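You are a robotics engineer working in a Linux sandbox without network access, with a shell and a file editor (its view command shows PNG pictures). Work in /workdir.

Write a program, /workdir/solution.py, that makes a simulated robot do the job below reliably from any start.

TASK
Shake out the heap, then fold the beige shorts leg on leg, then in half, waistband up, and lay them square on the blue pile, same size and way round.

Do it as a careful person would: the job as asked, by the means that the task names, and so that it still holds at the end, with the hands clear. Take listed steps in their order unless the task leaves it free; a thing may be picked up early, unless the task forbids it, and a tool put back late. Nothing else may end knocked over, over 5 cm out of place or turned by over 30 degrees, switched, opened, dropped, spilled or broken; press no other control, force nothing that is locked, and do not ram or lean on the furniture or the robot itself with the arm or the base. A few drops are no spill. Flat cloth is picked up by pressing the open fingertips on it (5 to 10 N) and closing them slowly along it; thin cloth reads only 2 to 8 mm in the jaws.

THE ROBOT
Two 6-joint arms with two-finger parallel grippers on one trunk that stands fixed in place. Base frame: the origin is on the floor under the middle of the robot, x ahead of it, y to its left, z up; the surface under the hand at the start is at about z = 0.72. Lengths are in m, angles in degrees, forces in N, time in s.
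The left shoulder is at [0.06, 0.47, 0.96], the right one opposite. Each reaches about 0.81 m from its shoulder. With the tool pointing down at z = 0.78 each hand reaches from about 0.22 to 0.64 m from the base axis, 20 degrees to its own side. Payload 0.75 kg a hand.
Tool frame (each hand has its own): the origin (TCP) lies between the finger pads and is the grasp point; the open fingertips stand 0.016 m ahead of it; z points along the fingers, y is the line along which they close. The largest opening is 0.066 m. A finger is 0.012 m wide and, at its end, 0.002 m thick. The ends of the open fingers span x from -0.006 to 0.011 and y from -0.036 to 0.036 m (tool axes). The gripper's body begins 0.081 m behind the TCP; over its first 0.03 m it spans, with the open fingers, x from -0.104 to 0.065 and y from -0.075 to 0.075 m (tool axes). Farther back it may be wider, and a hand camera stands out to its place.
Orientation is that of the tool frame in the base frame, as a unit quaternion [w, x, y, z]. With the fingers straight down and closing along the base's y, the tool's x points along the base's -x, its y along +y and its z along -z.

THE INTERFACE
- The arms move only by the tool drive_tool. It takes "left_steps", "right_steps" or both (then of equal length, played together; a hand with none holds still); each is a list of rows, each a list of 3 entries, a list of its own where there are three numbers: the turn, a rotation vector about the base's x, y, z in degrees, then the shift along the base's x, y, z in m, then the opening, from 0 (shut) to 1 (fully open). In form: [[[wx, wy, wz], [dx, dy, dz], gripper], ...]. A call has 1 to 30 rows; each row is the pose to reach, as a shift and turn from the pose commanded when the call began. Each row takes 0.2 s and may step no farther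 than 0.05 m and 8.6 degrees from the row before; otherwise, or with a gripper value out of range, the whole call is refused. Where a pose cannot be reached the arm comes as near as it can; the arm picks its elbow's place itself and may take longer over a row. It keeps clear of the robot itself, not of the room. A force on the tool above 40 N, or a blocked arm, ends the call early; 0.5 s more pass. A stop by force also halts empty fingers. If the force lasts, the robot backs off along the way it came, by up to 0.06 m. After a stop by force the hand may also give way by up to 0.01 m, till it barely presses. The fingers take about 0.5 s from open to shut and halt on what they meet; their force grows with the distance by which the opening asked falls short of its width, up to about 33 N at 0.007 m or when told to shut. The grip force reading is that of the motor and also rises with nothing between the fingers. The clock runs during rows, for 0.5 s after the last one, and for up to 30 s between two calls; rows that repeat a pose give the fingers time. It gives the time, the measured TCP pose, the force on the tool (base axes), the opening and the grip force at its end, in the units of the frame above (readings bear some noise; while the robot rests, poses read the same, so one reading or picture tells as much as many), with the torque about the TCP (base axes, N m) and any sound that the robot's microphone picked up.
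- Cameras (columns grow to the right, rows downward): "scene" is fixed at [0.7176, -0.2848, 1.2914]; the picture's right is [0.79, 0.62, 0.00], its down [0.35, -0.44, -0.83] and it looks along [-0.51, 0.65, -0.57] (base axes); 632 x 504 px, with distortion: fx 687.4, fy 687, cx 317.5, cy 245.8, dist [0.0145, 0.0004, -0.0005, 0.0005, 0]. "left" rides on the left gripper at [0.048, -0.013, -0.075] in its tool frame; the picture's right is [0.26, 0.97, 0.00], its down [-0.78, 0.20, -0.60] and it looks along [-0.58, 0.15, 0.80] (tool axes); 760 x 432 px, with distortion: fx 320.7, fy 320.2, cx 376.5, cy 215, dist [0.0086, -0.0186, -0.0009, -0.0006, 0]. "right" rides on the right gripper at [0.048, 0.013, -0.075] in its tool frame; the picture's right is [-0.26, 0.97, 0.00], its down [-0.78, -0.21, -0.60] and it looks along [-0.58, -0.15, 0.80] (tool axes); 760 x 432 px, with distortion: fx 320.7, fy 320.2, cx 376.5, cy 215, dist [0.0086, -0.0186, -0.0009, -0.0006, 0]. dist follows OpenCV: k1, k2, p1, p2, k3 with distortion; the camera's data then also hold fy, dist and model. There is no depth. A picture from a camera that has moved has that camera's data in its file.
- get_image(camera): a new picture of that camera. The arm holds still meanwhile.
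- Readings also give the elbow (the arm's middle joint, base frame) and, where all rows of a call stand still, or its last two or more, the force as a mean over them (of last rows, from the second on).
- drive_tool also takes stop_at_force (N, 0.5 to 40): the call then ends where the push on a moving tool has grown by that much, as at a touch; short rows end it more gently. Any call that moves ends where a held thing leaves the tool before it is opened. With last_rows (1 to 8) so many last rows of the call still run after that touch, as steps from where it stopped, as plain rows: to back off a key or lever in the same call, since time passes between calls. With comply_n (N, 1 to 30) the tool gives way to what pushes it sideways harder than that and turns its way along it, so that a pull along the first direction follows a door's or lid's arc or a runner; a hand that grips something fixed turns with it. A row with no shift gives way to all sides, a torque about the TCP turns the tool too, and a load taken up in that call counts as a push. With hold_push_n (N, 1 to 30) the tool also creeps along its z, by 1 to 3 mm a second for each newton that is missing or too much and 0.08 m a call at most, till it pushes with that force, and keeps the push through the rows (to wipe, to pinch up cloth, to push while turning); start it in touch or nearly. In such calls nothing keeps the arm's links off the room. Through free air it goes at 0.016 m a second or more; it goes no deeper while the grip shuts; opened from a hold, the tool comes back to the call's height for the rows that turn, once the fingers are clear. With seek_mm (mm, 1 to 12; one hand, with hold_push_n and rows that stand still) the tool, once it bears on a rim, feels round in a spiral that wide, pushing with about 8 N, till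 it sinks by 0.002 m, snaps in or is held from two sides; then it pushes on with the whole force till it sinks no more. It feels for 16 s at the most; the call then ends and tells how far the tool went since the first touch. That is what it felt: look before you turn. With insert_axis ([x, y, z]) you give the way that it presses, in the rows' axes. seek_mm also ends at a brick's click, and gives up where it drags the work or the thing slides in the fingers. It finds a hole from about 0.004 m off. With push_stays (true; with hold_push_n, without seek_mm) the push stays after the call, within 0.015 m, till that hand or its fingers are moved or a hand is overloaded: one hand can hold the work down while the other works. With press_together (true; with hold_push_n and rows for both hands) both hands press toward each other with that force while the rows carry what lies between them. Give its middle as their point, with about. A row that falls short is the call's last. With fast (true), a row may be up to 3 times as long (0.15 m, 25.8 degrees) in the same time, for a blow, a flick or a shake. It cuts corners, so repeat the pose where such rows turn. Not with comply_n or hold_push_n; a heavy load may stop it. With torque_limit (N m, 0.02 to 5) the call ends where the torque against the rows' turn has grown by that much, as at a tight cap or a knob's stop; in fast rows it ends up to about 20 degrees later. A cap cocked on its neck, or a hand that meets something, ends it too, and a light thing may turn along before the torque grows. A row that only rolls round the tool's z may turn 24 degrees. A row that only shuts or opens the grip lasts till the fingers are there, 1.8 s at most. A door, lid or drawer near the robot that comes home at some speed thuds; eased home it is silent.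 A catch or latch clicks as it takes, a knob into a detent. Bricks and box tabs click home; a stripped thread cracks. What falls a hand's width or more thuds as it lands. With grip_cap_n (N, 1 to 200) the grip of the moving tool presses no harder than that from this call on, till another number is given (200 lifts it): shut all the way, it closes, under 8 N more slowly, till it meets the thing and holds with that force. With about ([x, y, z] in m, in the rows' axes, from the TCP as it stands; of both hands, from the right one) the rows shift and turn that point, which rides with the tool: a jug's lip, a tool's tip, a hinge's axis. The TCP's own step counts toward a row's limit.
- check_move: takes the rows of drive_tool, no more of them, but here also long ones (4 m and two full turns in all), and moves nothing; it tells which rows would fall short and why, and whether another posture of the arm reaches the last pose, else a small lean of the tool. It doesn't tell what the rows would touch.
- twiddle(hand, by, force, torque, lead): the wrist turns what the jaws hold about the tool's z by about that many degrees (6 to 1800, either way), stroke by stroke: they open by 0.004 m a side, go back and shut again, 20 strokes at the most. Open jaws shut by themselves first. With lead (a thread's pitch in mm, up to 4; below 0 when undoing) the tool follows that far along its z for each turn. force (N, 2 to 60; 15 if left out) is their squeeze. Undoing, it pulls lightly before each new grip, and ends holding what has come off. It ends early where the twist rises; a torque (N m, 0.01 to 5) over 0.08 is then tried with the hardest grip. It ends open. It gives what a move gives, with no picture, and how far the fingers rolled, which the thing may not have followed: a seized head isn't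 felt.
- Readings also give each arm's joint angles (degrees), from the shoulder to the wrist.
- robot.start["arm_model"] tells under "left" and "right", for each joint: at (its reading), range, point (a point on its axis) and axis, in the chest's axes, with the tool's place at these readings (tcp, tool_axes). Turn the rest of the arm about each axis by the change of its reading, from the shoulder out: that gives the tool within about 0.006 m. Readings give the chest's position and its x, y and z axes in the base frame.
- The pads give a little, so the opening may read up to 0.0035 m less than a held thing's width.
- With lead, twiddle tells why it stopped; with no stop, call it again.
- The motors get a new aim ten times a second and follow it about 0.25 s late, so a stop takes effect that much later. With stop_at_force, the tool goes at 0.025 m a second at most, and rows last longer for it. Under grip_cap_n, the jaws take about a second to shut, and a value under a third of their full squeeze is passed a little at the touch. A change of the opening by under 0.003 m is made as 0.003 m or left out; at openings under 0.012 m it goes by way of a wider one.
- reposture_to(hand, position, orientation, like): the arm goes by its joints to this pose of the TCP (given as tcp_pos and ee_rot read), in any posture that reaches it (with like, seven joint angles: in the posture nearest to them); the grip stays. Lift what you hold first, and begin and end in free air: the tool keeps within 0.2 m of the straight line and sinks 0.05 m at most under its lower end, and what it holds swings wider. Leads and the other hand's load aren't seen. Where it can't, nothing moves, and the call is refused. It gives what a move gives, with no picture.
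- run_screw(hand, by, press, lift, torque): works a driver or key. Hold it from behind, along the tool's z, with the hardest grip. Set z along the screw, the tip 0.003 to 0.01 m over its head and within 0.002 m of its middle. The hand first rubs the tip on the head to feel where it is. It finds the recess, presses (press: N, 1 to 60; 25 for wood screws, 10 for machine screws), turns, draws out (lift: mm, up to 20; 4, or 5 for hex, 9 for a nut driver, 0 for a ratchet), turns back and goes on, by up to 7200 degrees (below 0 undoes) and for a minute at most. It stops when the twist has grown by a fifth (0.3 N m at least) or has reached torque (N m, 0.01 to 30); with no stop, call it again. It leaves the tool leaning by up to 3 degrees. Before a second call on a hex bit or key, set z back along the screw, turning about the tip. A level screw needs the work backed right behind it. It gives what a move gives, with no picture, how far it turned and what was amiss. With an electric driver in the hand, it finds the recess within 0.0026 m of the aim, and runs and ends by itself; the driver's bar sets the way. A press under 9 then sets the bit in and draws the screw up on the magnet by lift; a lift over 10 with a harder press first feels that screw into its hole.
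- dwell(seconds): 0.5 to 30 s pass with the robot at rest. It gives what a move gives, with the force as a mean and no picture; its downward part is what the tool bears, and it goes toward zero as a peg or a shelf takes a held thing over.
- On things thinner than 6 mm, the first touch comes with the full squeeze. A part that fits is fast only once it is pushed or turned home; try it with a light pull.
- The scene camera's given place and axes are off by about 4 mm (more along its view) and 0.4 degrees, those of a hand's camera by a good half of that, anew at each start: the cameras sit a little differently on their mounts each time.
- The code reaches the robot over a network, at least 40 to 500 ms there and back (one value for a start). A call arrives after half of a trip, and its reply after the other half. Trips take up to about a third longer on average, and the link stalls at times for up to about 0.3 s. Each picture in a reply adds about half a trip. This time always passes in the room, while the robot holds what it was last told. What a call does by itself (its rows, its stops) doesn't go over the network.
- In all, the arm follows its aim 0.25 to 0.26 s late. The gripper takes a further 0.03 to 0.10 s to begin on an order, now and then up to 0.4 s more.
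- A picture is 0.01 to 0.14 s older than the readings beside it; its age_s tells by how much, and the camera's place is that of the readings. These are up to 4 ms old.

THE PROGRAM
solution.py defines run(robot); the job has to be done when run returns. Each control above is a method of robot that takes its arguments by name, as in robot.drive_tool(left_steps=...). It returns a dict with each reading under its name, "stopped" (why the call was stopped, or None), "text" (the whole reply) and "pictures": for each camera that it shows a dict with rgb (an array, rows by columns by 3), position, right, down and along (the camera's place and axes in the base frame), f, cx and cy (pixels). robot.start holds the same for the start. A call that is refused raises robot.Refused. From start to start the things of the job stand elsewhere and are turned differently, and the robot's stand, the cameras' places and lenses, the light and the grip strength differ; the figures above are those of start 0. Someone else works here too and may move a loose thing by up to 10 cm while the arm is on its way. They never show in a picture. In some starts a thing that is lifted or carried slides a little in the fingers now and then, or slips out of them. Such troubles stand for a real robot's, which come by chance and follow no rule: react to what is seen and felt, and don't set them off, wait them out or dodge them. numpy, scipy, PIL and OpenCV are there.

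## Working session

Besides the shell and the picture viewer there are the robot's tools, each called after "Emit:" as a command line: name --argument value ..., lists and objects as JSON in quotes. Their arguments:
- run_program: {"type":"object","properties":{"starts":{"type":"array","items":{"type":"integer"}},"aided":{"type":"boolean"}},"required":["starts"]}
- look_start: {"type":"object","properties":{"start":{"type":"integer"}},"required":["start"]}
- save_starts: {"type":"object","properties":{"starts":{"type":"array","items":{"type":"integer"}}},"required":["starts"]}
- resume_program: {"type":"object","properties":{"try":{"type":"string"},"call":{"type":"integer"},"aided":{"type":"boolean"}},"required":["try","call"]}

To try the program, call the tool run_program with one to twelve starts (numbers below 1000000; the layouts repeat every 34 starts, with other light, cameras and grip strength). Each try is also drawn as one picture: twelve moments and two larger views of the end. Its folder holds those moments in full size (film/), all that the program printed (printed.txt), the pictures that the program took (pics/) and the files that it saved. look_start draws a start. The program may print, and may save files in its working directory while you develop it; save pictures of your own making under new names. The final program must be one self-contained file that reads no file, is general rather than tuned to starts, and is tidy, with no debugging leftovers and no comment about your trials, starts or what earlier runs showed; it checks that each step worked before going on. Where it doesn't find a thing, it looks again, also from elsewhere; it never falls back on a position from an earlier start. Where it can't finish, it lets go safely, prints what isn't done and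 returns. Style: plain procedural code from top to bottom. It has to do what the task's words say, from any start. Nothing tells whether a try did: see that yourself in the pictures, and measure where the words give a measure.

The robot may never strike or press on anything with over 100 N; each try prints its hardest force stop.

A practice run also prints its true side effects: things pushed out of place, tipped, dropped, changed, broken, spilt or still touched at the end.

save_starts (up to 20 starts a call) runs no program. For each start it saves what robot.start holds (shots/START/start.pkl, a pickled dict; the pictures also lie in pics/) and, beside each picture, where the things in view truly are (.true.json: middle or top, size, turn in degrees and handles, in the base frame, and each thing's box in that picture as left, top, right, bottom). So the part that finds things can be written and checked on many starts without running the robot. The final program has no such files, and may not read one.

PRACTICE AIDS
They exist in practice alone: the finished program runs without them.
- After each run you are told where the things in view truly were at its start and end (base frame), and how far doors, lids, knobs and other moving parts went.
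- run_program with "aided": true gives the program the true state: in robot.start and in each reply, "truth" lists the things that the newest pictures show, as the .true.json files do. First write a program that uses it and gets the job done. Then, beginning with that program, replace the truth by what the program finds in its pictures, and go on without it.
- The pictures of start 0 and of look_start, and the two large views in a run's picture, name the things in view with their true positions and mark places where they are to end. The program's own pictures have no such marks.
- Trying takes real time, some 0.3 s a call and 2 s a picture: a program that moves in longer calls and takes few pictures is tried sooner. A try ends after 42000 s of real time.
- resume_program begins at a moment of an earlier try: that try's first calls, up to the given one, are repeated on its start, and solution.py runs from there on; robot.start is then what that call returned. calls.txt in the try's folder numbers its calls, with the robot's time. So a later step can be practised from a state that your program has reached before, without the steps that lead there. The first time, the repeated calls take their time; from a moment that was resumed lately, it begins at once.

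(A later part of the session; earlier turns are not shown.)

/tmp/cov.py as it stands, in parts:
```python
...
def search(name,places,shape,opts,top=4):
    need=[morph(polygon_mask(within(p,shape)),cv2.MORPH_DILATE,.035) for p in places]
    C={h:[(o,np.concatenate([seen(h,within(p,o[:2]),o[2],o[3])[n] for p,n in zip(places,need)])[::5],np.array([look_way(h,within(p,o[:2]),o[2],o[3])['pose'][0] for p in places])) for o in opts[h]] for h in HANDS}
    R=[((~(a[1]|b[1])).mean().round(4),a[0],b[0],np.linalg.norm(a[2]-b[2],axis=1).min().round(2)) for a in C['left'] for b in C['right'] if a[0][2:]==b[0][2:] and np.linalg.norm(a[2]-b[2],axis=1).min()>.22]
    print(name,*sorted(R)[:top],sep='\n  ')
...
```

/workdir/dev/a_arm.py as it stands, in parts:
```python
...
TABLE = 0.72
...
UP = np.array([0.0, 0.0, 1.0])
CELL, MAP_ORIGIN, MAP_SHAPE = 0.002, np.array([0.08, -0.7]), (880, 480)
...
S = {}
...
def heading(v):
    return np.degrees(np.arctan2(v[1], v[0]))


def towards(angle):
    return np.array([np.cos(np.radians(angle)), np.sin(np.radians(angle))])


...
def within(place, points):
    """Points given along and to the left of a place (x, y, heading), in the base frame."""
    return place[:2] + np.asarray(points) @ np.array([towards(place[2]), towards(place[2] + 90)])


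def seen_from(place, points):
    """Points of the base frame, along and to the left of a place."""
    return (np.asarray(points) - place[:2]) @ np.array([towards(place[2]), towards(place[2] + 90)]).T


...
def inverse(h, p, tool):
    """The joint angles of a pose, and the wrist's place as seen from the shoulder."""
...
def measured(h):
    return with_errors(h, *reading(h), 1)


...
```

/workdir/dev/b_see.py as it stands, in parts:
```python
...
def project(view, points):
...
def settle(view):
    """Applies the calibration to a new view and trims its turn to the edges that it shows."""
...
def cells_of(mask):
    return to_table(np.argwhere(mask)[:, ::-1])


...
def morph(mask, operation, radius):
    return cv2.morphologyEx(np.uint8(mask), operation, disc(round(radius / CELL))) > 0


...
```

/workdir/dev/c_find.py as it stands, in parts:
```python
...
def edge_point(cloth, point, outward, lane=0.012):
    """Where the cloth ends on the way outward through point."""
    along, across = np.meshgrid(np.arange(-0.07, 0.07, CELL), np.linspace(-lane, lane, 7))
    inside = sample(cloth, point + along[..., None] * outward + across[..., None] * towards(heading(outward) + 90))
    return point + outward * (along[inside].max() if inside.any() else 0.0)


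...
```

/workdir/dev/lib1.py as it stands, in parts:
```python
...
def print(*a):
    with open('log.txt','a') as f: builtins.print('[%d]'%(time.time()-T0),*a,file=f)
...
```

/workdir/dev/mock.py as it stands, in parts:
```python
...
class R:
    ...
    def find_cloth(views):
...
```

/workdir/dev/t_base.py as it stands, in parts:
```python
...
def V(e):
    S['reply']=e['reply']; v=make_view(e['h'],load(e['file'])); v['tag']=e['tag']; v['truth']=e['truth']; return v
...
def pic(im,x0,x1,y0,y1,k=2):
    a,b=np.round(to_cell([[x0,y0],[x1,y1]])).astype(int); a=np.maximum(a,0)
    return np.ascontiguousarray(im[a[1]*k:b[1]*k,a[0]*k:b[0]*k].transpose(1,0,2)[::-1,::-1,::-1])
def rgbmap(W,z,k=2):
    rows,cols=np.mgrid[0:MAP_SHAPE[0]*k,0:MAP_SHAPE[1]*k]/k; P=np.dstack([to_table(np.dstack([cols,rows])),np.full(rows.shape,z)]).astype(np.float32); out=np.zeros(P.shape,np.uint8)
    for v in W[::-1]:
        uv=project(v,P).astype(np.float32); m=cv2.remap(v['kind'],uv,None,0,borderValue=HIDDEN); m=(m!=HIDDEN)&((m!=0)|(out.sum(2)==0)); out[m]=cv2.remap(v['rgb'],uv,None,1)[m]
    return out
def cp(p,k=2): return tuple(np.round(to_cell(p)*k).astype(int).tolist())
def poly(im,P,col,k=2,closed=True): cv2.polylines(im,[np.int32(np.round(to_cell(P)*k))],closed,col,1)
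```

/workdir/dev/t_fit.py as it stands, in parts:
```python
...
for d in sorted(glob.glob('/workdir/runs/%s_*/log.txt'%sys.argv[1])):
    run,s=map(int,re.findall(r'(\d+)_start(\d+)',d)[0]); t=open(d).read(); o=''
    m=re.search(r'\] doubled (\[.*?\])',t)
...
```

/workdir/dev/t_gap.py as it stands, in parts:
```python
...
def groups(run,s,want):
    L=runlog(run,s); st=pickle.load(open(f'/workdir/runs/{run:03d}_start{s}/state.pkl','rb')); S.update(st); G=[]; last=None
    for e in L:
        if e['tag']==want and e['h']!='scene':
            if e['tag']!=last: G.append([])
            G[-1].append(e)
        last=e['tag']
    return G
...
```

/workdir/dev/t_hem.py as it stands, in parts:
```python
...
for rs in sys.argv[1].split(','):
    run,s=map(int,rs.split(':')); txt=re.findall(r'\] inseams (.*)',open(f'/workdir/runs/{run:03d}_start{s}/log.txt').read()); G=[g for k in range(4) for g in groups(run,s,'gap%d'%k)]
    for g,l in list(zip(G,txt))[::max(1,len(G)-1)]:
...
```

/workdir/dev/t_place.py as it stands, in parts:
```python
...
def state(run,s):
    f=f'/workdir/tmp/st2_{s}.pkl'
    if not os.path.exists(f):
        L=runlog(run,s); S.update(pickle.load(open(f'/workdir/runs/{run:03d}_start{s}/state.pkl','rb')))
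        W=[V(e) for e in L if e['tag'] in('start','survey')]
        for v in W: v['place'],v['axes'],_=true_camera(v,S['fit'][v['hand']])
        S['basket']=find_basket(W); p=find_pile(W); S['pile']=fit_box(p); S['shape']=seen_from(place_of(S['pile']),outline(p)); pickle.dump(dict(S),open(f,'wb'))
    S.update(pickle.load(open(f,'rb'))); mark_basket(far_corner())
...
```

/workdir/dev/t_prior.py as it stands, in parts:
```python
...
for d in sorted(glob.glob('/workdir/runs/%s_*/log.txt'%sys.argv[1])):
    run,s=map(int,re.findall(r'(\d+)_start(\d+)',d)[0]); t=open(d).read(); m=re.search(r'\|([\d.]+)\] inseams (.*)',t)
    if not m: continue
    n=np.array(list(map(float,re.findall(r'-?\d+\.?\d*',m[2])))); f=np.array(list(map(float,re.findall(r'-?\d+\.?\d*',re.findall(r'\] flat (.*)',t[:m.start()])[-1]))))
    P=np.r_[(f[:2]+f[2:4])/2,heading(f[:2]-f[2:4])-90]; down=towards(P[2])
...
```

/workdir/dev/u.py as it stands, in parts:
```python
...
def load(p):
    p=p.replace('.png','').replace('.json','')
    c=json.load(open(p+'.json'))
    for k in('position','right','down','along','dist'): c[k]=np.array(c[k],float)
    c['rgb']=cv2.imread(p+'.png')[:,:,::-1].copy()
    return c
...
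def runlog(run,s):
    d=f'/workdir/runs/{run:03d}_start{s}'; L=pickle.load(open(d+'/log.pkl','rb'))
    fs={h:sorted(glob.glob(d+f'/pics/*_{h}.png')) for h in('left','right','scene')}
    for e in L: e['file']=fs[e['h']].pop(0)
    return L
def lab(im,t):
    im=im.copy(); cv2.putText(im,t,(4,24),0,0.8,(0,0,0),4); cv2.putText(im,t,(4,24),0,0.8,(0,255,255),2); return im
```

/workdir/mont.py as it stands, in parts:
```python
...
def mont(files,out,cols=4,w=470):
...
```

```bash
cd /workdir/dev; cat t_gap.py | head -20; python3 - <<'E'
import re,glob
for f in sorted(glob.glob('/workdir/runs/02[2-6]_start*/log.txt')):
    L=open(f).read().split('\n'); idx=[i for i,l in enumerate(L) if '] inseams' in l]
    for i in idx:
        n=re.findall(r'-?\d+\.?\d*',L[i].split('inseams')[1]); o=[]
        for l in L[i+1:i+12]:
            if 'inseams' in l: break
            m=re.search(r'\] (track|press|shut|lift) (.*)',l)
            if m:
                if m[1]=='track': o.append('tr'+m[2].split(']')[0].replace('.0','')+']')
                elif m[1]=='press': o.append(re.sub(r' w .*','',m[2].replace('left ','')))
                else: o.append(re.search(r' w ([\d.]+)',m[2])[1])
                if m[1]=='lift': break
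        if o: print(f.split('/')[-2][1:].replace('_start',':'),n[0],n[1],'h',n[2],'gap',n[-1],*o)
E
```

```text
from t_base import *
def groups(run,s,want):
    L=runlog(run,s); st=pickle.load(open(f'/workdir/runs/{run:03d}_start{s}/state.pkl','rb')); S.update(st); G=[]; last=None
    for e in L:
        if e['tag']==want and e['h']!='scene':
            if e['tag']!=last: G.append([])
            G[-1].append(e)
        last=e['tag']
    return G
if __name__=='__main__':
  for run,ss in((19,(0,1,8,12,14,10,27)),(18,(0,1,14,10,3))):
    for s in ss:
      for g in groups(run,s,'flat'):
        cloth,bare=find_cloth([settle(V(e)) for e in g]); t=g[-1]['truth']['beige shorts']; c=np.array(t['own_corners'])[:,:2]
        l,r=waist_ends(cloth,c[3],c[2]); P=np.r_[(l+r)/2,heading(l-r)-90]
        q=seen_from(P,cells_of(morph(cloth,cv2.MORPH_CLOSE,0.04)&~cloth)); q=q[(q[:,0]>.15)&(abs(q[:,1])<.13)]
        o=[]
        for u in np.arange(.22,.47,.03):
            v=q[abs(q[:,0]-u)<.003,1]; o.append('%3d/%2d'%(500*(v.max()+v.min()),1000*np.ptp(v)+2) if len(v) else '   -  ')
        print(run,s,int(g[0]['t']),'neck',(1000*seen_from(P,t['neck'][:2])).astype(int),'w',int(1000*np.linalg.norm(l-r)),' '.join(o))
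22:0 0.692 0.16 h 0.12 gap 0.028 tr[6, 0] [0.654, 0.155, 0.739] err [4, -4, -5] r [0.7, -1.4, 0.4] Fz 12.7 3.6 3.8
22:1 0.692 0.171 h 0.12 gap 0.006 tr[2, 0] [0.652, 0.167, 0.742] err [6, -3, -1] r [0.8, -1.3, 0.6] Fz 11.0 3.8 4.1
22:10 0.671 0.087 h 0.18 gap 0.02 tr[8, -2] [0.633, 0.082, 0.739] err [5, -4, -4] r [0.2, -1.4, 0.1] Fz 12.9 4.3 4.3
22:12 0.654 0.069 h 0.22 gap 0.008 tr[0, 0] [0.611, 0.066, 0.736] err [5, -4, -7] r [0.3, -1.6, 0.2] Fz 13.2 4.3 4.6
22:14 0.696 0.156 h 0.12 gap 0.022 tr[8, 0] [0.66, 0.149, 0.742] err [5, -5, -2] r [0.8, -1.4, 0.2] Fz 13.9 3.2 3.8
22:21 0.638 0.15 h 0.12 gap 0.008 tr[-4, 0] [0.594, 0.143, 0.738] err [5, -7, -5] r [1.1, -1.6, 0.2] Fz 12.7 4.2 3.8
22:27 0.629 0.075 h 0.22 gap 0.032 tr[4, 2] [0.59, 0.071, 0.739] err [5, -5, -5] r [0.8, -1.3, 0.1] Fz 11.7 3.6 4.0
22:3 0.611 0.034 h 0.26 gap 0.006 tr[8, 0] [0.575, 0.027, 0.744] err [4, -6, 0] r [0.5, -1.5, 0.1] Fz 13.6 4.8 4.2
22:6 0.68 0.169 h 0.12 gap 0.006 tr[2, 2] [0.642, 0.164, 0.742] err [7, -3, -2] r [0.8, -1.4, 0.6] Fz 11.8 3.5 3.9
22:8 0.681 0.11 h 0.18 gap 0.024 tr[6, -2] [0.643, 0.105, 0.741] err [5, -4, -2] r [0.6, -1.9, 0.5] Fz 11.9 3.4 3.8
23:36 0.599 0.032 h 0.26 gap 0.028 tr[-2, -12] [0.554, 0.016, 0.738] err [5, -5, -5] r [0.7, -1.2, -0.2] Fz 12.5 7.6 6.7
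23:39 0.666 0.073 h 0.18 gap 0.018 tr[0, 0] [0.62, 0.067, 0.738] err [3, -6, -5] r [0.5, -1.1, -0.9] Fz 13.5 3.6 3.8
23:40 0.689 0.191 h 0.12 gap 0.006 tr[2, 0] [0.651, 0.185, 0.742] err [7, -2, -1] r [0.4, -1.3, 0.3] Fz 12.8 3.8 4.5
23:43 0.583 0.011 h 0.26 gap 0.004 tr[0, 0] [0.541, 0.007, 0.739] err [5, -4, -4] r [0.6, -1.3, 0.6] Fz 14.6 3.9 4.4
23:45 0.684 0.135 h 0.12 gap 0.014 tr[0, 0] [0.64, 0.13, 0.743] err [6, -5, 0] r [0.4, -1.0, 0.2] Fz 14.6 4.0 3.6
23:47 0.673 0.171 h 0.12 gap 0.02 tr[-2, 0] [0.628, 0.161, 0.74] err [4, -6, -3] r [0.7, -0.8, 0.4] Fz 12.2 4.3 3.5
23:51 0.599 0.023 h 0.26 gap 0.006 tr[2, 0] [0.558, 0.021, 0.742] err [5, -4, -2] r [0.4, -1.7, 0.7] Fz 13.4 4.3 4.5
23:54 0.621 0.208 h 0.12 gap 0.01 tr[0, 0] [0.585, 0.2, 0.742] err [4, -3, 1] r [0.5, -1.1, 0.1] Fz 11.2 4.4 4.8
23:63 0.616 0.162 h 0.12 gap 0.01 tr[-2, 0] [0.574, 0.157, 0.739] err [3, -2, -3] r [0.3, -0.7, 0.0] Fz 10.3 4.2 4.0
23:67 0.68 0.21 h 0.12 gap 0.006 tr[-2, 2] [0.64, 0.203, 0.739] err [7, -3, -4] r [0.6, -1.8, 0.3] Fz 11.3 3.7 4.1
25:104 0.609 0.087 h 0.14 gap 0.014 tr[-2, -2] [0.565, 0.08, 0.739] err [4, -5, -5] r [0.7, -1.3, 0.1] Fz 13.2 4.0 4.5
25:108 0.617 0.084 h 0.14 gap 0.004 tr[4, 2] [0.579, 0.08, 0.739] err [6, -4, -4] r [0.5, -1.5, -0.7] Fz 13.1 7.0 4.0
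25:115 0.611 0.061 h 0.14 gap 0.002 tr[0, 0] [0.569, 0.055, 0.742] err [5, -4, -1] r [0.5, -1.5, 0.4] Fz 13.8 3.9 4.7
25:119 0.603 0.037 h 0.14 gap 0.006 tr[0, 0] [0.56, 0.033, 0.738] err [5, -5, -5] r [0.8, -1.7, 0.3] Fz 14.1 8.0 7.7
25:123 0.599 0.105 h 0.14 gap 0.01 tr[-4, 0] [0.555, 0.101, 0.739] err [5, -4, -4] r [0.7, -1.3, 0.5] Fz 14.4 5.4 5.7
25:131 0.603 0.075 h 0.14 gap 0.014 tr[-4, 0] [0.557, 0.07, 0.739] err [4, -7, -4] r [1.0, -1.8, 0.4] Fz 11.2 4.4 4.8
25:34 0.612 0.061 h 0.14 gap 0.006 tr[2, 0] [0.572, 0.055, 0.741] err [5, -5, -3] r [0.4, -1.3, 0.0] Fz 12.1 3.7 4.1
25:35 0.611 0.044 h 0.14 gap 0.006 tr[4, -2] [0.573, 0.039, 0.741] err [6, -4, -2] r [0.5, -1.3, -0.2] Fz 11.6 8.1 4.8
25:38 0.61 0.044 h 0.14 gap 0.006 tr[4, -2] [0.57, 0.034, 0.741] err [3, -7, -2] r [1.1, -1.5, -0.3] Fz 12.3 8.2 8.0
25:50 0.598 0.043 h 0.14 gap 0.008 tr[0, 0] [0.556, 0.039, 0.738] err [5, -5, -5] r [0.7, -1.1, 0.2] Fz 13.9 4.4 4.4
26:138 0.621 0.021 h 0.132 gap 0.018 tr[8, -2] [0.586, 0.018, 0.742] err [5, -6, -1] r [0.5, -1.5, -1.2] Fz 14.6 6.2 2.2
26:141 0.62 0.032 h 0.132 gap 0.01 tr[4, -6] [0.575, 0.022, 0.738] err [4, -7, -5] r [1.0, -1.1, -0.9] Fz 14.2 2.2 2.2
26:142 0.609 0.087 h 0.132 gap 0.006 tr[0, 0] [0.565, 0.08, 0.743] err [4, -6, 0] r [0.7, -1.1, 0.3] Fz 12.3 9.6 9.0
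26:153 0.616 0.051 h 0.132 gap 0.022 tr[0, -4] [0.569, 0.043, 0.739] err [5, -4, -5] r [0.8, -1.7, -0.6] Fz 12.8 7.0 3.5
26:165 0.617 0.121 h 0.132 gap 0.006 tr[-2, 0] [0.573, 0.114, 0.739] err [5, -4, -4] r [0.7, -1.1, 0.1] Fz 11.1 7.0 6.5
26:46 0.509 0.025 h 0.24 gap 0.006 tr[0, 0] [0.467, 0.022, 0.741] err [5, -3, -2] r [1.0, -1.1, 0.3] Fz 12.0 8.5 8.1
26:55 0.623 0.094 h 0.132 gap 0.008 tr[0, 0] [0.579, 0.089, 0.74] err [6, -4, -4] r [0.8, -1.6, 0.3] Fz 15.1 6.5 4.7
26:71 0.604 0.04 h 0.132 gap 0.018 tr[0, 0] [0.559, 0.033, 0.748] err [5, -7, 4] r [0.9, -1.6, -1.1] Fz 10.4 3.4 2.4
26:72 0.617 0.035 h 0.132 gap 0.006 tr[12, -2] [0.582, 0.026, 0.743] err [4, -7, 0] r [0.8, -1.7, 0.5] Fz 12.0 6.8 5.3
26:88 0.609 0.094 h 0.132 gap 0.006 tr[-2, 2] [0.562, 0.088, 0.743] err [5, -5, -1] r [0.7, -1.1, -0.2] Fz 13.8 4.7 5.1
26:90 0.584 0.007 h 0.165 gap 0.006 tr[10, -4] [0.546, -0.002, 0.741] err [4, -5, -2] r [0.4, -1.6, 0.4] Fz 14.0 6.3 5.1
```

```bash
cd /workdir/dev; python3 - <<'E'
import re
def fn(f,n):
    s=open(f).read(); m=re.search(r'^def %s\(.*?(?=^def |\Z)'%n,s,re.S|re.M); return m[0] if m else ''
for n in ('take_inseams','pinch','pinch_tool','fold_legs','touch_point'):
    print(fn('d_job_023.py',n))
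E
grep -n "^[A-Z_, ]* = " a_arm_023.py | tail -12
```

```text
def take_inseams(waist, hem, down):
    """The right hand draws the waistband up till the left one can pinch both legs by their hems."""
    for attempt, (x, height) in enumerate(PULLS):
        tag('gap%d' % attempt)  # DEV
        move({'right': [carry('right', at(waist + (x - waist[0]) * down, TABLE + height), tool_yaw('right'), 0.03, 36)]})
        hem = hem - 0.04 * down
        views = look({'left': waist + 0.34 * down}, 0.41, (10,))
        cloth, _ = find_cloth(views)
        if cloth is None or not holds(['right']):
            continue
        hem = edge_point(cloth, hem, down, 0.07)
        left, right = inseams(views[0], hem - HEM * down, down)
        hem = (edge_point(cloth, left + 0.03 * towards(heading(down) + 90), down)
               + edge_point(cloth, right - 0.03 * towards(heading(down) + 90), down)) / 2
        middle = hem - HEM * down
        note('inseams', hem, float(height), left, right, float(np.linalg.norm(left - right)))  # DEV
        bite = [middle, middle - 0.002 * down, pinch_tool('left', [middle], [heading(down)], 20)]
        if np.linalg.norm(left - right) < WIDEST_GAP and pinch({'left': bite}, cloth):
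            return holds(HANDS)
    return False



def pinch(bites, cloth, level=TABLE, opening=1.0):
    """Presses the open fingertips down and closes them; a bite is where they land, where they meet, and the tool."""
    if any(tool is None for _, _, tool in bites.values()):
        note('no tool', {h: b[0].round(3) for h, b in bites.items()})  # DEV
        return False
    S['facing'].update({h: 90 * np.sign(tool.apply([-1, 0, 0])[1]) for h, (_, _, tool) in bites.items()})
    touch = {h: touch_point(start - SKID * towards(azimuth(h, start)), tool, level) for h, (start, _, tool) in bites.items()}
    ways = {}
    for h, (_, _, tool) in bites.items():
        back = -tool.apply(UP) if tool.apply([1, 0, 0])[2] < 0 else UP
        above = way(touch[h] + 0.09 * back + 0.08 * UP, tool, 1, 0.11, by_joints=True)
        ways[h] = [above if turn == h else way() for turn in bites] + [way(touch[h] + 0.09 * back)]
    if not move(ways):
        return False
    tag('hover')  # DEV
    for h in bites if level == TABLE and cloth is not None else ():
        shift = cloth_shift(picture(h), cloth, bites[h][0], level)
        if shift is None:
            return False
        touch[h][:2] += shift
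    move({h: [way(touch[h] + 0.055 * UP, grip=opening), way(touch[h] + 0.025 * UP)] for h in bites})
    report('low', bites)  # DEV
    press(touch)
    meet = {h: S[h][0] + at(end - start, 0) for h, (start, end, _) in bites.items()}
    move({h: [way(meet[h], grip=0.15, rows=5), way(meet[h] + 0.006 * UP, grip=0)] for h in bites}, hold=1, grip_cap_n=200)
    report('shut', bites)  # DEV
    move({h: [way(meet[h] + 0.012 * UP, grip=0), way(rows=2), way(meet[h] + 0.05 * UP, rows=2)] for h in bites},
         grip_cap_n=SQUEEZE)
    report('lift', bites)  # DEV
    if not holds(bites, 0.0012):
        release(bites)
        return False
    return True



def pinch_tool(h, places, yaws, leeway=30, best_lean=0, left=None):
    """The tool with level fingertips and about the best lean that reaches the places, its pads about along one of yaws."""
    choices = [(abs(off) * 20 / max(leeway, 1) + abs(lean - best_lean) + 25 * rank, yaw + off, lean)
               for rank, yaw in enumerate(yaws) for off in range(-leeway, leeway + 1, 10) for lean in range(-36, 46, 4)]
    for _, yaw, lean in sorted(choices):
        tool = orient(yaw, lean, yaw if abs(wrap(yaw - azimuth(h, places[0]))) < 90 else yaw + 180)
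        if all(has_room(p, tool) and reachable(h, p - 0.01 * UP, tool, 0.012) and (not left or clears_left_arm(left, p, tool))
               for p in (touch_point(xy, tool, TABLE) for xy in places)):
            return tool
    return None



def fold_legs(cloth, waist, hem, down):
    """Takes the shorts up by their centre line, so that leg falls on leg, and lays them down; gives where."""
    bite = ridge_bite('right', waist + 0.004 * towards(heading(down) + 90), -down, heading(down), 0.025)
    if not (pinch({'right': bite}, cloth) and take_inseams(waist, hem, down)):
        return None
    span, place = (hem - bite[1]) @ down - HEM, doubled_place()
    lane = np.r_[within(place, (LEG - HEM - span / 2 - 0.027, 0.03)), place[2] - 90]
    if not hang_and_lay(span + SLACK, DOUBLED[:, 1].max(), lane, 1, 0):
        return None
    report('laid'); note('place', place)  # DEV
    S['hints'], S['middle'] = [within(place, DOUBLED[5])], within(place, (-0.06, 0.14))
    release(HANDS, towards(place[2] - 90), 0.004)
    return place



def touch_point(xy, tool, level):
    """Where the TCP is when the fingertips touch the level at xy."""
    axes = tool.as_matrix()
    tip = TIP_DEPTH * axes[:, 2]
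    return at(xy - tip[:2], level - tip[2] - min(0.011 * axes[2, 0], -0.006 * axes[2, 0]))



25:SURVEY_POSES = ((0.35, 0.4, 1.12, 15, -80), (0.32, 0.22, 1.15, 5, 0), (0.35, 0.42, 1.12, 15, 80),
27:SWING, STAND, NEAREST, FARTHEST = 40, 0.155, 0.255, 0.695
28:PUSH, SQUEEZE = 9, 14
29:BITE, SWEEP, MARGIN, HEM, BOTH_LEGS = 0.04, 0.025, 0.019, 0.035, 0.0046
30:INSET, SKID, SLACK, WIDEST_GAP = 0.018, 0.005, 0.02, 0.036
31:WAIST_SPAN, LIFT = 0.365, 0.045
32:RISE, LEG, BULGE, SLANT, HEAVIEST = 0.278, 0.2, 0.012, 0.016, np.array([-0.028, 0])
33:DOUBLED = np.array([(-RISE, 0), (0, 0), (LEG, 0.04), (LEG, 0.305), (0, 0.28), (-RISE, 0.19)])
34:PULLS = ((0.27, 0.12), (0.26, 0.18), (0.25, 0.22), (0.24, 0.26))
35:WRISTS = ((-80, -30), (-20, -50), (-50, -40))
36:TOW_GRIPS = ((112, 180), (-125, 180), (-55, -90))
38:S = {}
```

```bash
cd /workdir/dev; cat > t_hov.py <<'E'
from t_base import *
ims=[]
for a in sys.argv[1].split(','):
    run,s=map(int,a.split(':')); L=runlog(run,s); S.update(pickle.load(open(f'/workdir/runs/{run:03d}_start{s}/state.pkl','rb')))
    i=[k for k,e in enumerate(L) if e['tag'].startswith('gap')][0]; e=[e for e in L[i:] if e['tag']=='hover' and e['h']=='left'][0]
    v=settle(V(e)); p,tool=measured('left'); z=tool.apply(UP); t=p+z*(p[2]-.72)/-z[2]
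    print(a,'yaw',round(heading(tool.apply([0,1,0]))-90),'lean',round(np.degrees(np.arccos(-z[2]))),'q',inverse('left',p,tool)[0].round())
    im=rgbmap([v],.726,4); im=np.pad(im,((0,400),(0,400),(0,0)))
    ims.append(lab(pic(im,t[0]-.1,t[0]+.07,t[1]-.1,t[1]+.1,4),a))
mont(ims,'/workdir/tmp/a.png',6,300)
E
python3 t_hov.py 22:0,22:27,22:3,23:39,23:43,23:51,25:119,25:38,25:35,25:50,25:123,25:104,26:138,26:141,26:71,26:142,26:165,26:153
```

```text
22:0 yaw 6 lean 36 q [-39.  48.  70.  38.  42. -68.]
22:27 yaw 5 lean 40 q [-51.  50.  69.  47.  47. -85.]
22:3 yaw -9 lean 40 q [-52.  47.  74.  47.  37. -76.]
23:39 yaw -11 lean 44 q [-45.  47.  77.  55.  28. -77.]
23:43 yaw -11 lean 36 q [-54.  47.  72.  39.  40. -68.]
23:51 yaw -13 lean 36 q [-51.  46.  73.  37.  37. -63.]
25:119 yaw -6 lean 36 q [-52.  48.  70.  39.  43. -71.]
25:38 yaw -10 lean 31 q [-49.  48.  68.  30.  43. -58.]
25:35 yaw -5 lean 36 q [-51.  48.  70.  39.  43. -71.]
25:50 yaw -4 lean 32 q [-51.  48.  67.  32.  46. -66.]
25:123 yaw 4 lean 20 q [-43.  48.  62.  18.  58. -55.]
25:104 yaw 6 lean 28 q [-47.  49.  64.  28.  53. -67.]
26:138 yaw -17 lean 40 q [-49.  47.  75.  44.  30. -66.]
26:141 yaw -6 lean 44 q [-53.  48.  76.  58.  37. -89.]
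26:71 yaw -3 lean 40 q [-54.  49.  72.  48.  43. -83.]
26:142 yaw 6 lean 28 q [-48.  48.  65.  29.  53. -68.]
26:165 yaw 8 lean 20 q [-42.  49.  59.  18.  60. -57.]
26:153 yaw -4 lean 36 q [-51.  48.  71.  40.  43. -72.]
```

View /workdir/tmp/a.png

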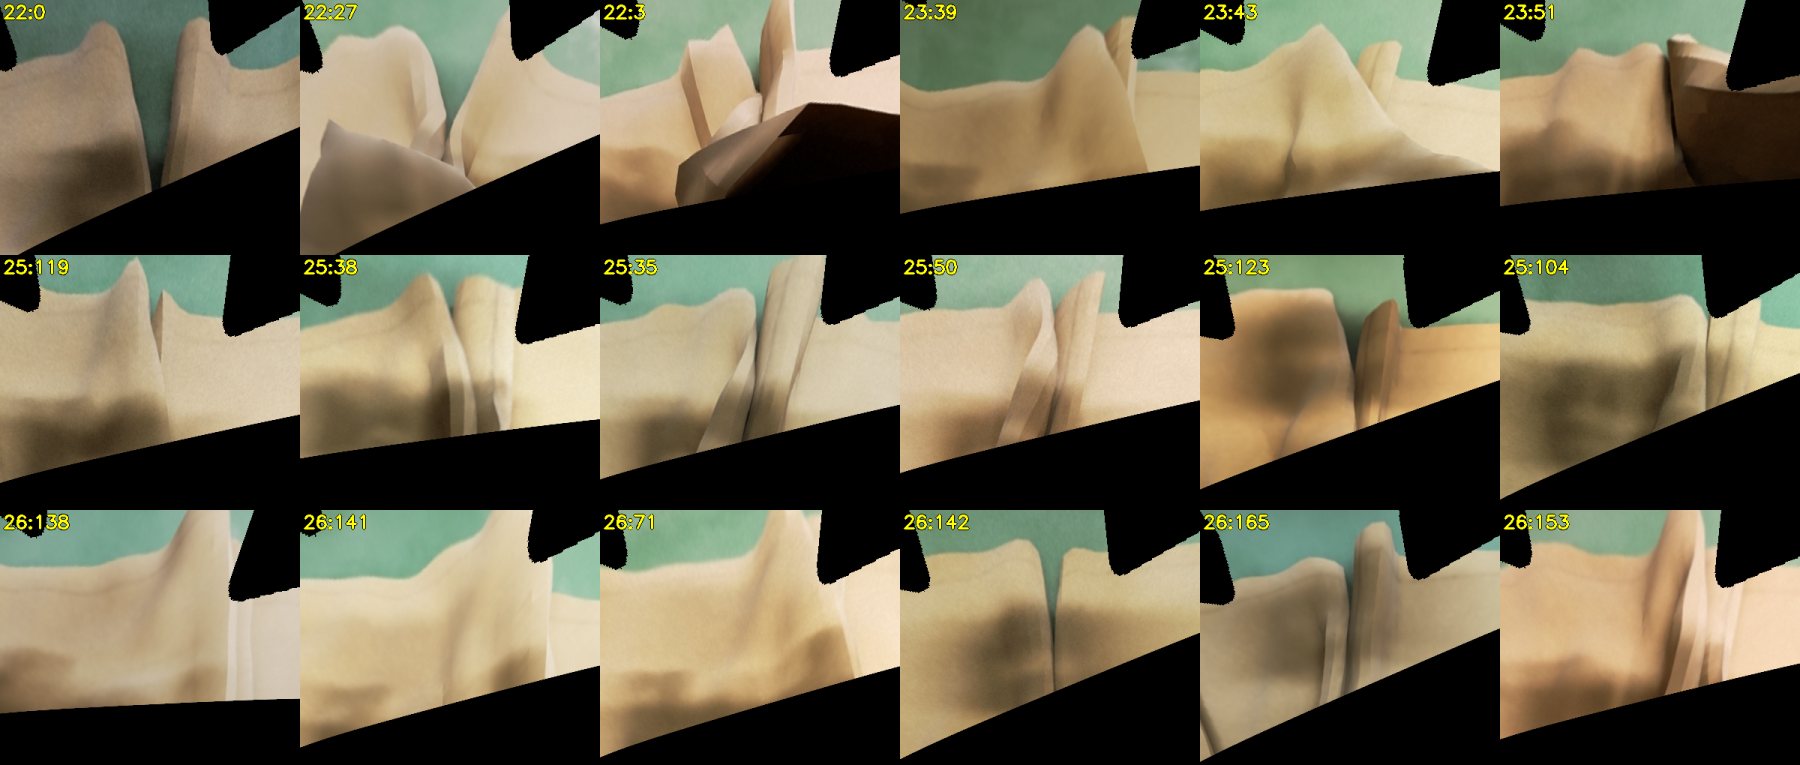

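```bash
cd /workdir/dev; cat > t_hov2.py <<'E'
from t_base import *
import re
ims=[]
for a in sys.argv[1].split(','):
    run,s=map(int,a.split(':')); L=runlog(run,s); S.update(pickle.load(open(f'/workdir/runs/{run:03d}_start{s}/state.pkl','rb')))
    t=open(f'/workdir/runs/{run:03d}_start{s}/log.txt').read(); t=t[t.index('] inseams'):]; m=re.search(r'\|([\d.]+)\] press left (\[.*?\])',t); P=np.array(eval(m[2]))
    n=np.array(list(map(float,re.findall(r'-?\d+\.?\d*',re.findall(r'inseams (.*)',t[:m.start()])[-1]))))
    L=[e for e in L if e['t']<float(m[1])]; g=[e for e in L if e['tag'].startswith('gap')][-1]; e=L[-1]
    V(e); p,tool=measured('left'); v=settle(V(g))
    im=rgbmap([v],.726,4)
    for sg in(1,-1): cv2.circle(im,cp(P+tool.apply([0,sg*.033,.016]),4),4,(255,0,0),-1)
    for q in(n[3:5],n[5:7]): cv2.circle(im,cp(q,4),3,(0,0,255),-1)
    print(a,'cam',v['place'].round(2))
    im=np.pad(im,((0,400),(0,400),(0,0)))
    ims.append(lab(pic(im,n[0]-.2,n[0]+.05,n[1]-.12,n[1]+.12,4),a))
mont(ims,'/workdir/tmp/a.png',6,300)
E
python3 t_hov2.py 22:0,22:27,22:3,23:39,23:43,23:51,25:119,25:38,25:35,25:50,25:123,26:72,26:138,26:141,26:71,26:142,26:165,26:153 | tr '\n' ' '
```

```text
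22:0 cam [0.52 0.05 1.13] 22:27 cam [0.51 0.01 1.12] 22:3 cam [ 0.44 -0.01  1.12] 23:39 cam [0.54 0.03 1.12] 23:43 cam [0.52 0.   1.13] 23:51 cam [0.52 0.03 1.13] 25:119 cam [ 0.46 -0.01  1.12] 25:38 cam [ 0.46 -0.    1.12] 25:35 cam [ 0.47 -0.01  1.12] 25:50 cam [ 0.47 -0.01  1.12] 25:123 cam [0.47 0.01 1.13] 26:72 cam [0.49 0.   1.13] 26:138 cam [ 0.47 -0.    1.12] 26:141 cam [ 0.46 -0.01  1.12] 26:71 cam [ 0.46 -0.01  1.12] 26:142 cam [0.49 0.04 1.12] 26:165 cam [0.5  0.04 1.13] 26:153 cam [0.47 0.01 1.12] 
```

View /workdir/tmp/a.png

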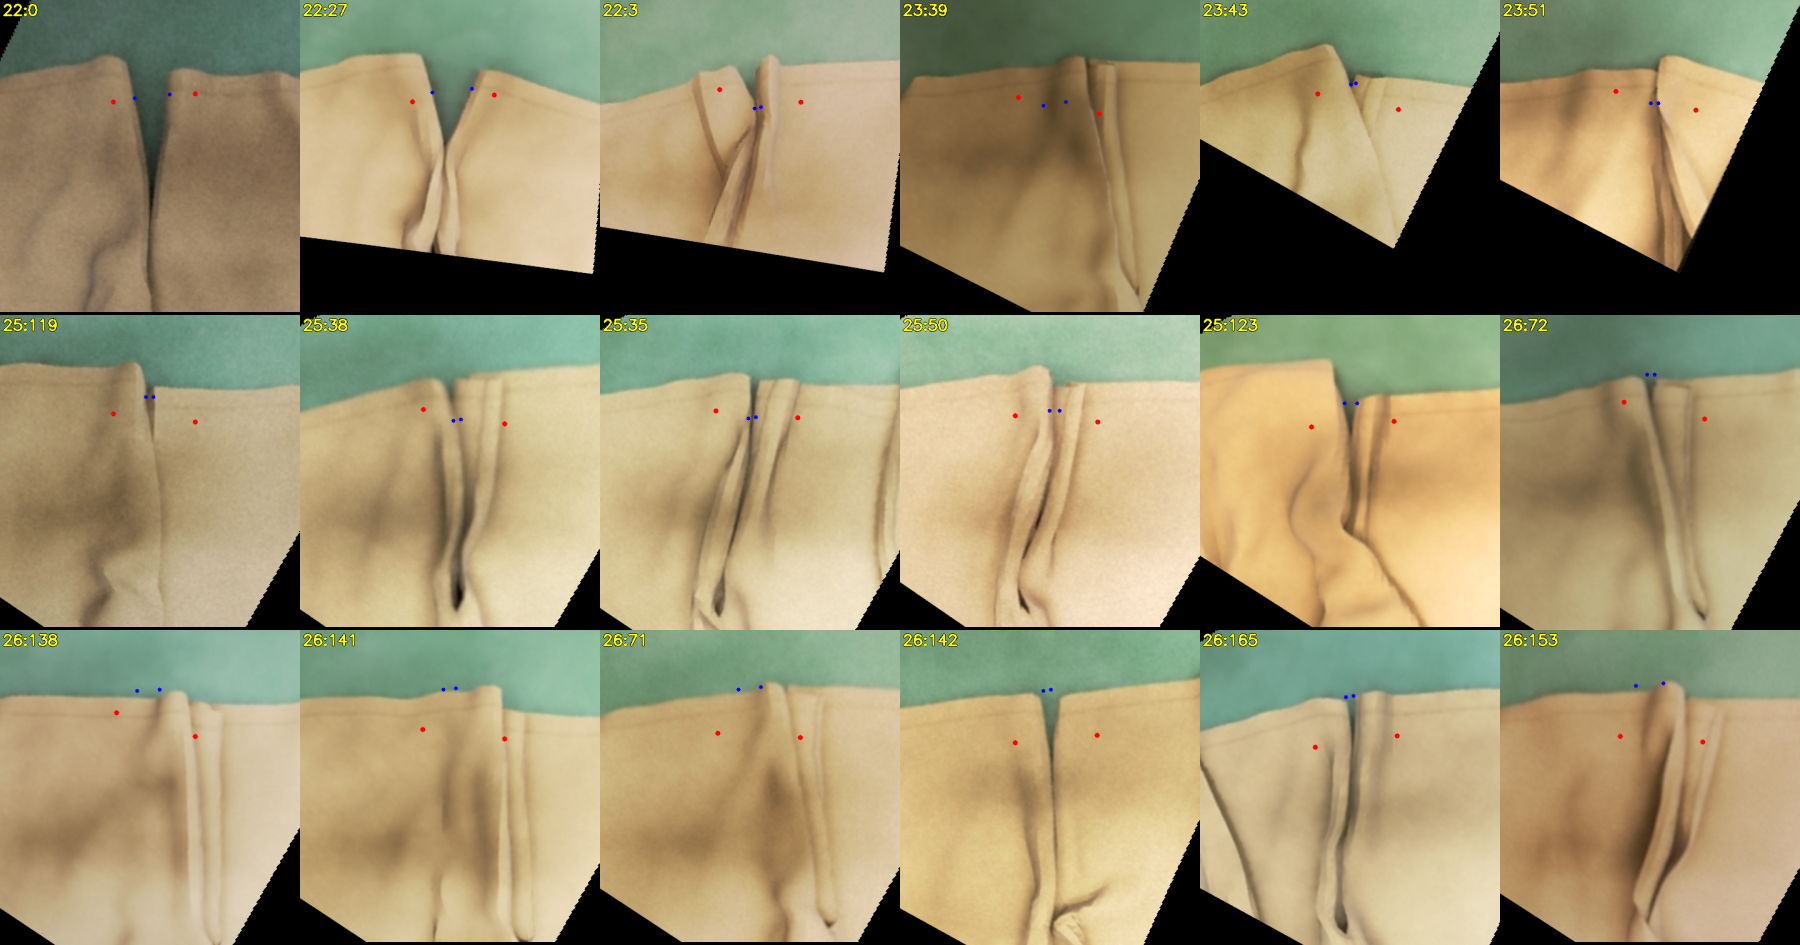

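```bash
cd /workdir/dev; cat > t_seam2.py <<'E'
from t_base import *
from t_gap import groups
import re
C=[]
for d in sorted(glob.glob('/workdir/runs/02[2-6]_*/log.txt')):
    run,s=map(int,re.findall(r'(\d+)_start(\d+)',d)[0]); t=open(d).read(); m=re.search(r'\|([\d.]+)\] inseams (.*)',t)
    if not m: continue
    n=np.array(list(map(float,re.findall(r'-?\d+\.?\d*',m[2])))); f=np.array(list(map(float,re.findall(r'-?\d+\.?\d*',re.findall(r'\] flat (.*)',t[:m.start()])[-1]))))
    P=np.r_[(f[:2]+f[2:4])/2,heading(f[:2]-f[2:4])-90]; down=towards(P[2])
    g=[g for k in range(4) for g in groups(run,s,'gap%d'%k)][0]; v=settle(V(g[0])); cloth=find_cloth([v])[0]
    fl=[g for g in groups(run,s,'flat') if g[0]['t']<float(m[1])][-1]; flat=find_cloth([settle(V(e)) for e in fl])[0]
    hem=edge_point(cloth,within(P,(seen_from(P,n[:2])[0],0)),down,.07)
    C.append(dict(name='%d:%d'%(run,s),view=v,cloth=cloth,flat=flat,hem=hem,P=P))
pickle.dump(C,open('/workdir/tmp/seams.pkl','wb')); print(len(C))
E
time python3 t_seam2.py
```

```text
44
real	0m8.037s
user	0m7.243s
sys	0m1.076s
```

```bash
cd /workdir/dev; python3 - <<'E'
import re,glob,numpy as np
for f in sorted(glob.glob('/workdir/runs/02[2-6]_start*/log.txt')):
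    t=open(f).read()
    if '] doubled' not in t: continue
    t=t[t.index('] doubled'):]; m=re.search(r'TRUTH folded (\[\[.*?\]\])',t)
    if not m: continue
    c=np.array(eval(m[1])); t=t[:m.start()]; tr=np.array(eval(re.search(r'true (.*)',t)[1]))
    b=eval(re.search(r'bites (.*)',t)[1])
    print(f.split('/')[-2][1:].replace('_start',':'),'hemY',(tr[:2,1]*1000).astype(int),'place',re.search(r'doubled (\[.*?\])',t)[1],[x[1] for x in b],' '.join(a[0]+b for a,b in re.findall(r'\] lift (\w+).* w ([\d.]+)',t)),'track',re.findall(r'track (\[.*?\])',t.replace('.0','')),'-> hems apart',int(1000*np.linalg.norm((c[0]-c[1])[:2])),'waist',int(1000*np.linalg.norm((c[2]-c[3])[:2])))
E
```

```text
Traceback (most recent call last):
  File "<stdin>", line 8, in <module>
TypeError: 'NoneType' object is not subscriptable
```

```bash
cd /workdir/dev; cat > t_fl.py <<'E'
import re,glob,sys,numpy as np
for f in sorted(glob.glob('/workdir/runs/%s_start*/log.txt'%sys.argv[1])):
    t=open(f).read()
    if '] doubled' not in t: continue
    t=t[t.index('] doubled'):]; m=re.search(r'TRUTH folded (\[\[.*?\]\])',t)
    if not m: continue
    c=np.array(eval(m[1])); t=t[:m.start()]; tr=np.array(eval(re.search(r'true (.*)',t)[1]))
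    b=re.search(r'bites (.*)',t); b=eval(b[1]) if b else []
    print(f.split('/')[-2][1:].replace('_start',':'),'hemY',(tr[:2,1]*1000).astype(int),'place',re.search(r'doubled (\[.*?\])',t)[1],[x[1] for x in b],' '.join(a[0]+b for a,b in re.findall(r'\] lift (\w+).* w ([\d.]+)',t)),'-> hems apart',int(1000*np.linalg.norm((c[0]-c[1])[:2])),'waist',int(1000*np.linalg.norm((c[2]-c[3])[:2])))
E
python3 t_fl.py '02[2-6]'
cat > t_seam3.py <<'E'
from t_base import *
def seam(view, cloth, hem, down):
    offsets = np.arange(0.1, -0.1, -CELL / 2)
    line = hem + offsets[:, None] * towards(heading(down) + 90)
    grid = line - np.arange(0.012, 0.09, CELL)[:, None, None] * down
    pixels = project(view, np.dstack([grid, np.full(grid.shape[:2], TABLE + 0.012)]))
    strip = np.log(cv2.remap(np.float32(view['rgb'][..., 0]) + 10, np.float32(pixels), None, cv2.INTER_LINEAR, borderMode=cv2.BORDER_REPLICATE))
    sharp = np.abs(cv2.GaussianBlur(strip, (0, 0), 1.2, sigmaY=2) - cv2.GaussianBlur(strip, (0, 0), 2.4, sigmaY=2))
    e=(sharp**2).mean(0)
    e=cv2.GaussianBlur(e[None],(0,0),12)[0]*(1-(offsets/.1)**2)**2
    return line[e.argmax()],offsets[e.argmax()],line-down*(.19-.06*e/e.max())[:,None]
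C=pickle.load(open('/workdir/tmp/seams.pkl','rb')); ims=[]
for c in C:
    down=towards(c['P'][2]); hem=c['hem']; p,o,curve=seam(c['view'],c['cloth'],hem,down)
    im=rgbmap([c['view']],.726); cv2.circle(im,cp(hem),2,(255,255,255),-1); poly(im,curve,(0,0,0),closed=False)
    q=seen_from(c['P'],cells_of(morph(c['flat'],cv2.MORPH_CLOSE,0.05)&~c['flat'])); q=q[(q[:,0]>.25)&(q[:,0]<.42)&(abs(q[:,1])<.1)]
    if len(q): cv2.circle(im,cp(hem+.015*down+np.median(q[:,1])*towards(c['P'][2]+90)),3,(0,0,255),-1)
    for sg in(1,-1): cv2.circle(im,cp(p-.04*down+sg*.033*towards(c['P'][2]+90)),3,(255,0,0),-1)
    im=np.pad(im,((0,200),(0,200),(0,0))); ims.append(lab(pic(im,hem[0]-.2,hem[0]+.04,hem[1]-.11,hem[1]+.11),c['name']))
mont(ims,'/workdir/tmp/a.png',9,210)
E
python3 t_seam3.py
```

```text
22:0 hemY [276 250] place [0.601, 0.2, 107.228] [] l8.1 r4.1 r4.9 -> hems apart 43 waist 81
22:1 hemY [282 299] place [0.569, 0.147, 94.422] [] l7.5 r5.8 -> hems apart 12 waist 71
22:10 hemY [258 265] place [0.566, 0.128, 91.109] [] l9.6 r6.4 -> hems apart 20 waist 22
22:14 hemY [245 238] place [0.569, 0.16, 102.978] [] l9.9 r4.1 r4.3 -> hems apart 232 waist 122
22:27 hemY [275 278] place [0.59, 0.141, 95.0] [] l5.9 r6.5 -> hems apart 23 waist 50
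22:8 hemY [216 245] place [0.554, 0.157, 98.516] [] l6.8 r6.1 -> hems apart 39 waist 33
23:39 hemY [192 247] place [0.555, -0.003, 94.972] [(-27, 28), (45, 24)] l5.0 r7.0 -> hems apart 145 waist 55
23:43 hemY [247 270] place [0.595, 0.067, 99.169] [(-23, 24), (9, 28)] l6.0 r6.5 -> hems apart 40 waist 35
23:45 hemY [286 267] place [0.617, 0.167, 107.897] [(18, 24), (18, 36)] l6.0 r4.8 -> hems apart 33 waist 88
23:47 hemY [276 270] place [0.604, 0.177, 105.521] [(16, 16), (26, 32)] l5.9 r7.0 -> hems apart 23 waist 68
23:51 hemY [264 256] place [0.581, 0.003, 94.104] [(-28, 32), (24, 32)] l5.3 r4.0 r5.7 -> hems apart 60 waist 39
23:67 hemY [247 280] place [0.598, 0.211, 111.366] [(21, 8), (31, 40)] l7.7 r7.7 -> hems apart 29 waist 62
25:115 hemY [257 206] place [0.617, 0.091, 102.716] [(-3, 32), (33, 44)] l3.1 r5.5 l5.5 -> hems apart 53 waist 30
25:119 hemY [237 258] place [0.59, 0.079, 107.993] [(-14, 24), (18, 32)] l6.0 r7.7 -> hems apart 50 waist 74
25:123 hemY [216 275] place [0.554, 0.085, 100.166] [(-6, 16), (10, 28)] l9.9 r4.8 -> hems apart 49 waist 75
25:131 hemY [253 250] place [0.587, 0.104, 105.868] [(0, 20), (16, 32)] l6.4 r6.2 -> hems apart 48 waist 11
25:34 hemY [225 225] place [0.567, 0.116, 107.027] [(1, 12), (17, 28)] l6.3 r8.1 -> hems apart 53 waist 41
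25:35 hemY [255 267] place [0.582, 0.115, 105.372] [(15, 24), (35, 44)] l7.8 r6.3 -> hems apart 45 waist 15
25:38 hemY [217 305] place [0.562, 0.073, 108.59] [(3, 24), (29, 28)] l7.4 r3.4 r8.6 -> hems apart 67 waist 51
25:50 hemY [258 251] place [0.616, 0.094, 100.755] [(-5, 28), (21, 44)] l7.2 r7.2 -> hems apart 43 waist 10
26:153 hemY [244 280] place [0.604, 0.074, 104.532] [(-17, 28), (15, 32)] l8.1 r5.2 -> hems apart 41 waist 30
26:165 hemY [266 265] place [0.599, 0.076, 94.131] [(-28, 24), (4, 36)] l3.5 r7.0 l5.5 -> hems apart 18 waist 21
26:46 hemY [258 174] place [0.597, 0.061, 98.15] [(-24, 28), (18, 36)] l6.7 r7.0 -> hems apart 280 waist 216
26:55 hemY [294 240] place [0.597, 0.078, 93.018] [(-13, 24), (43, 40)] l5.2 r3.9 r6.0 -> hems apart 92 waist 15
26:72 hemY [284 254] place [0.606, 0.067, 99.245] [(-23, 28), (9, 32)] l4.6 r4.9 l6.1 -> hems apart 207 waist 29
26:88 hemY [269 254] place [0.588, 0.082, 99.558] [(-22, 20), (10, 32)] l5.1 r6.2 -> hems apart 41 waist 14
26:90 hemY [273 262] place [0.603, 0.052, 102.169] [(-20, 32), (12, 36)] l6.9 r5.7 -> hems apart 59 waist 19
```

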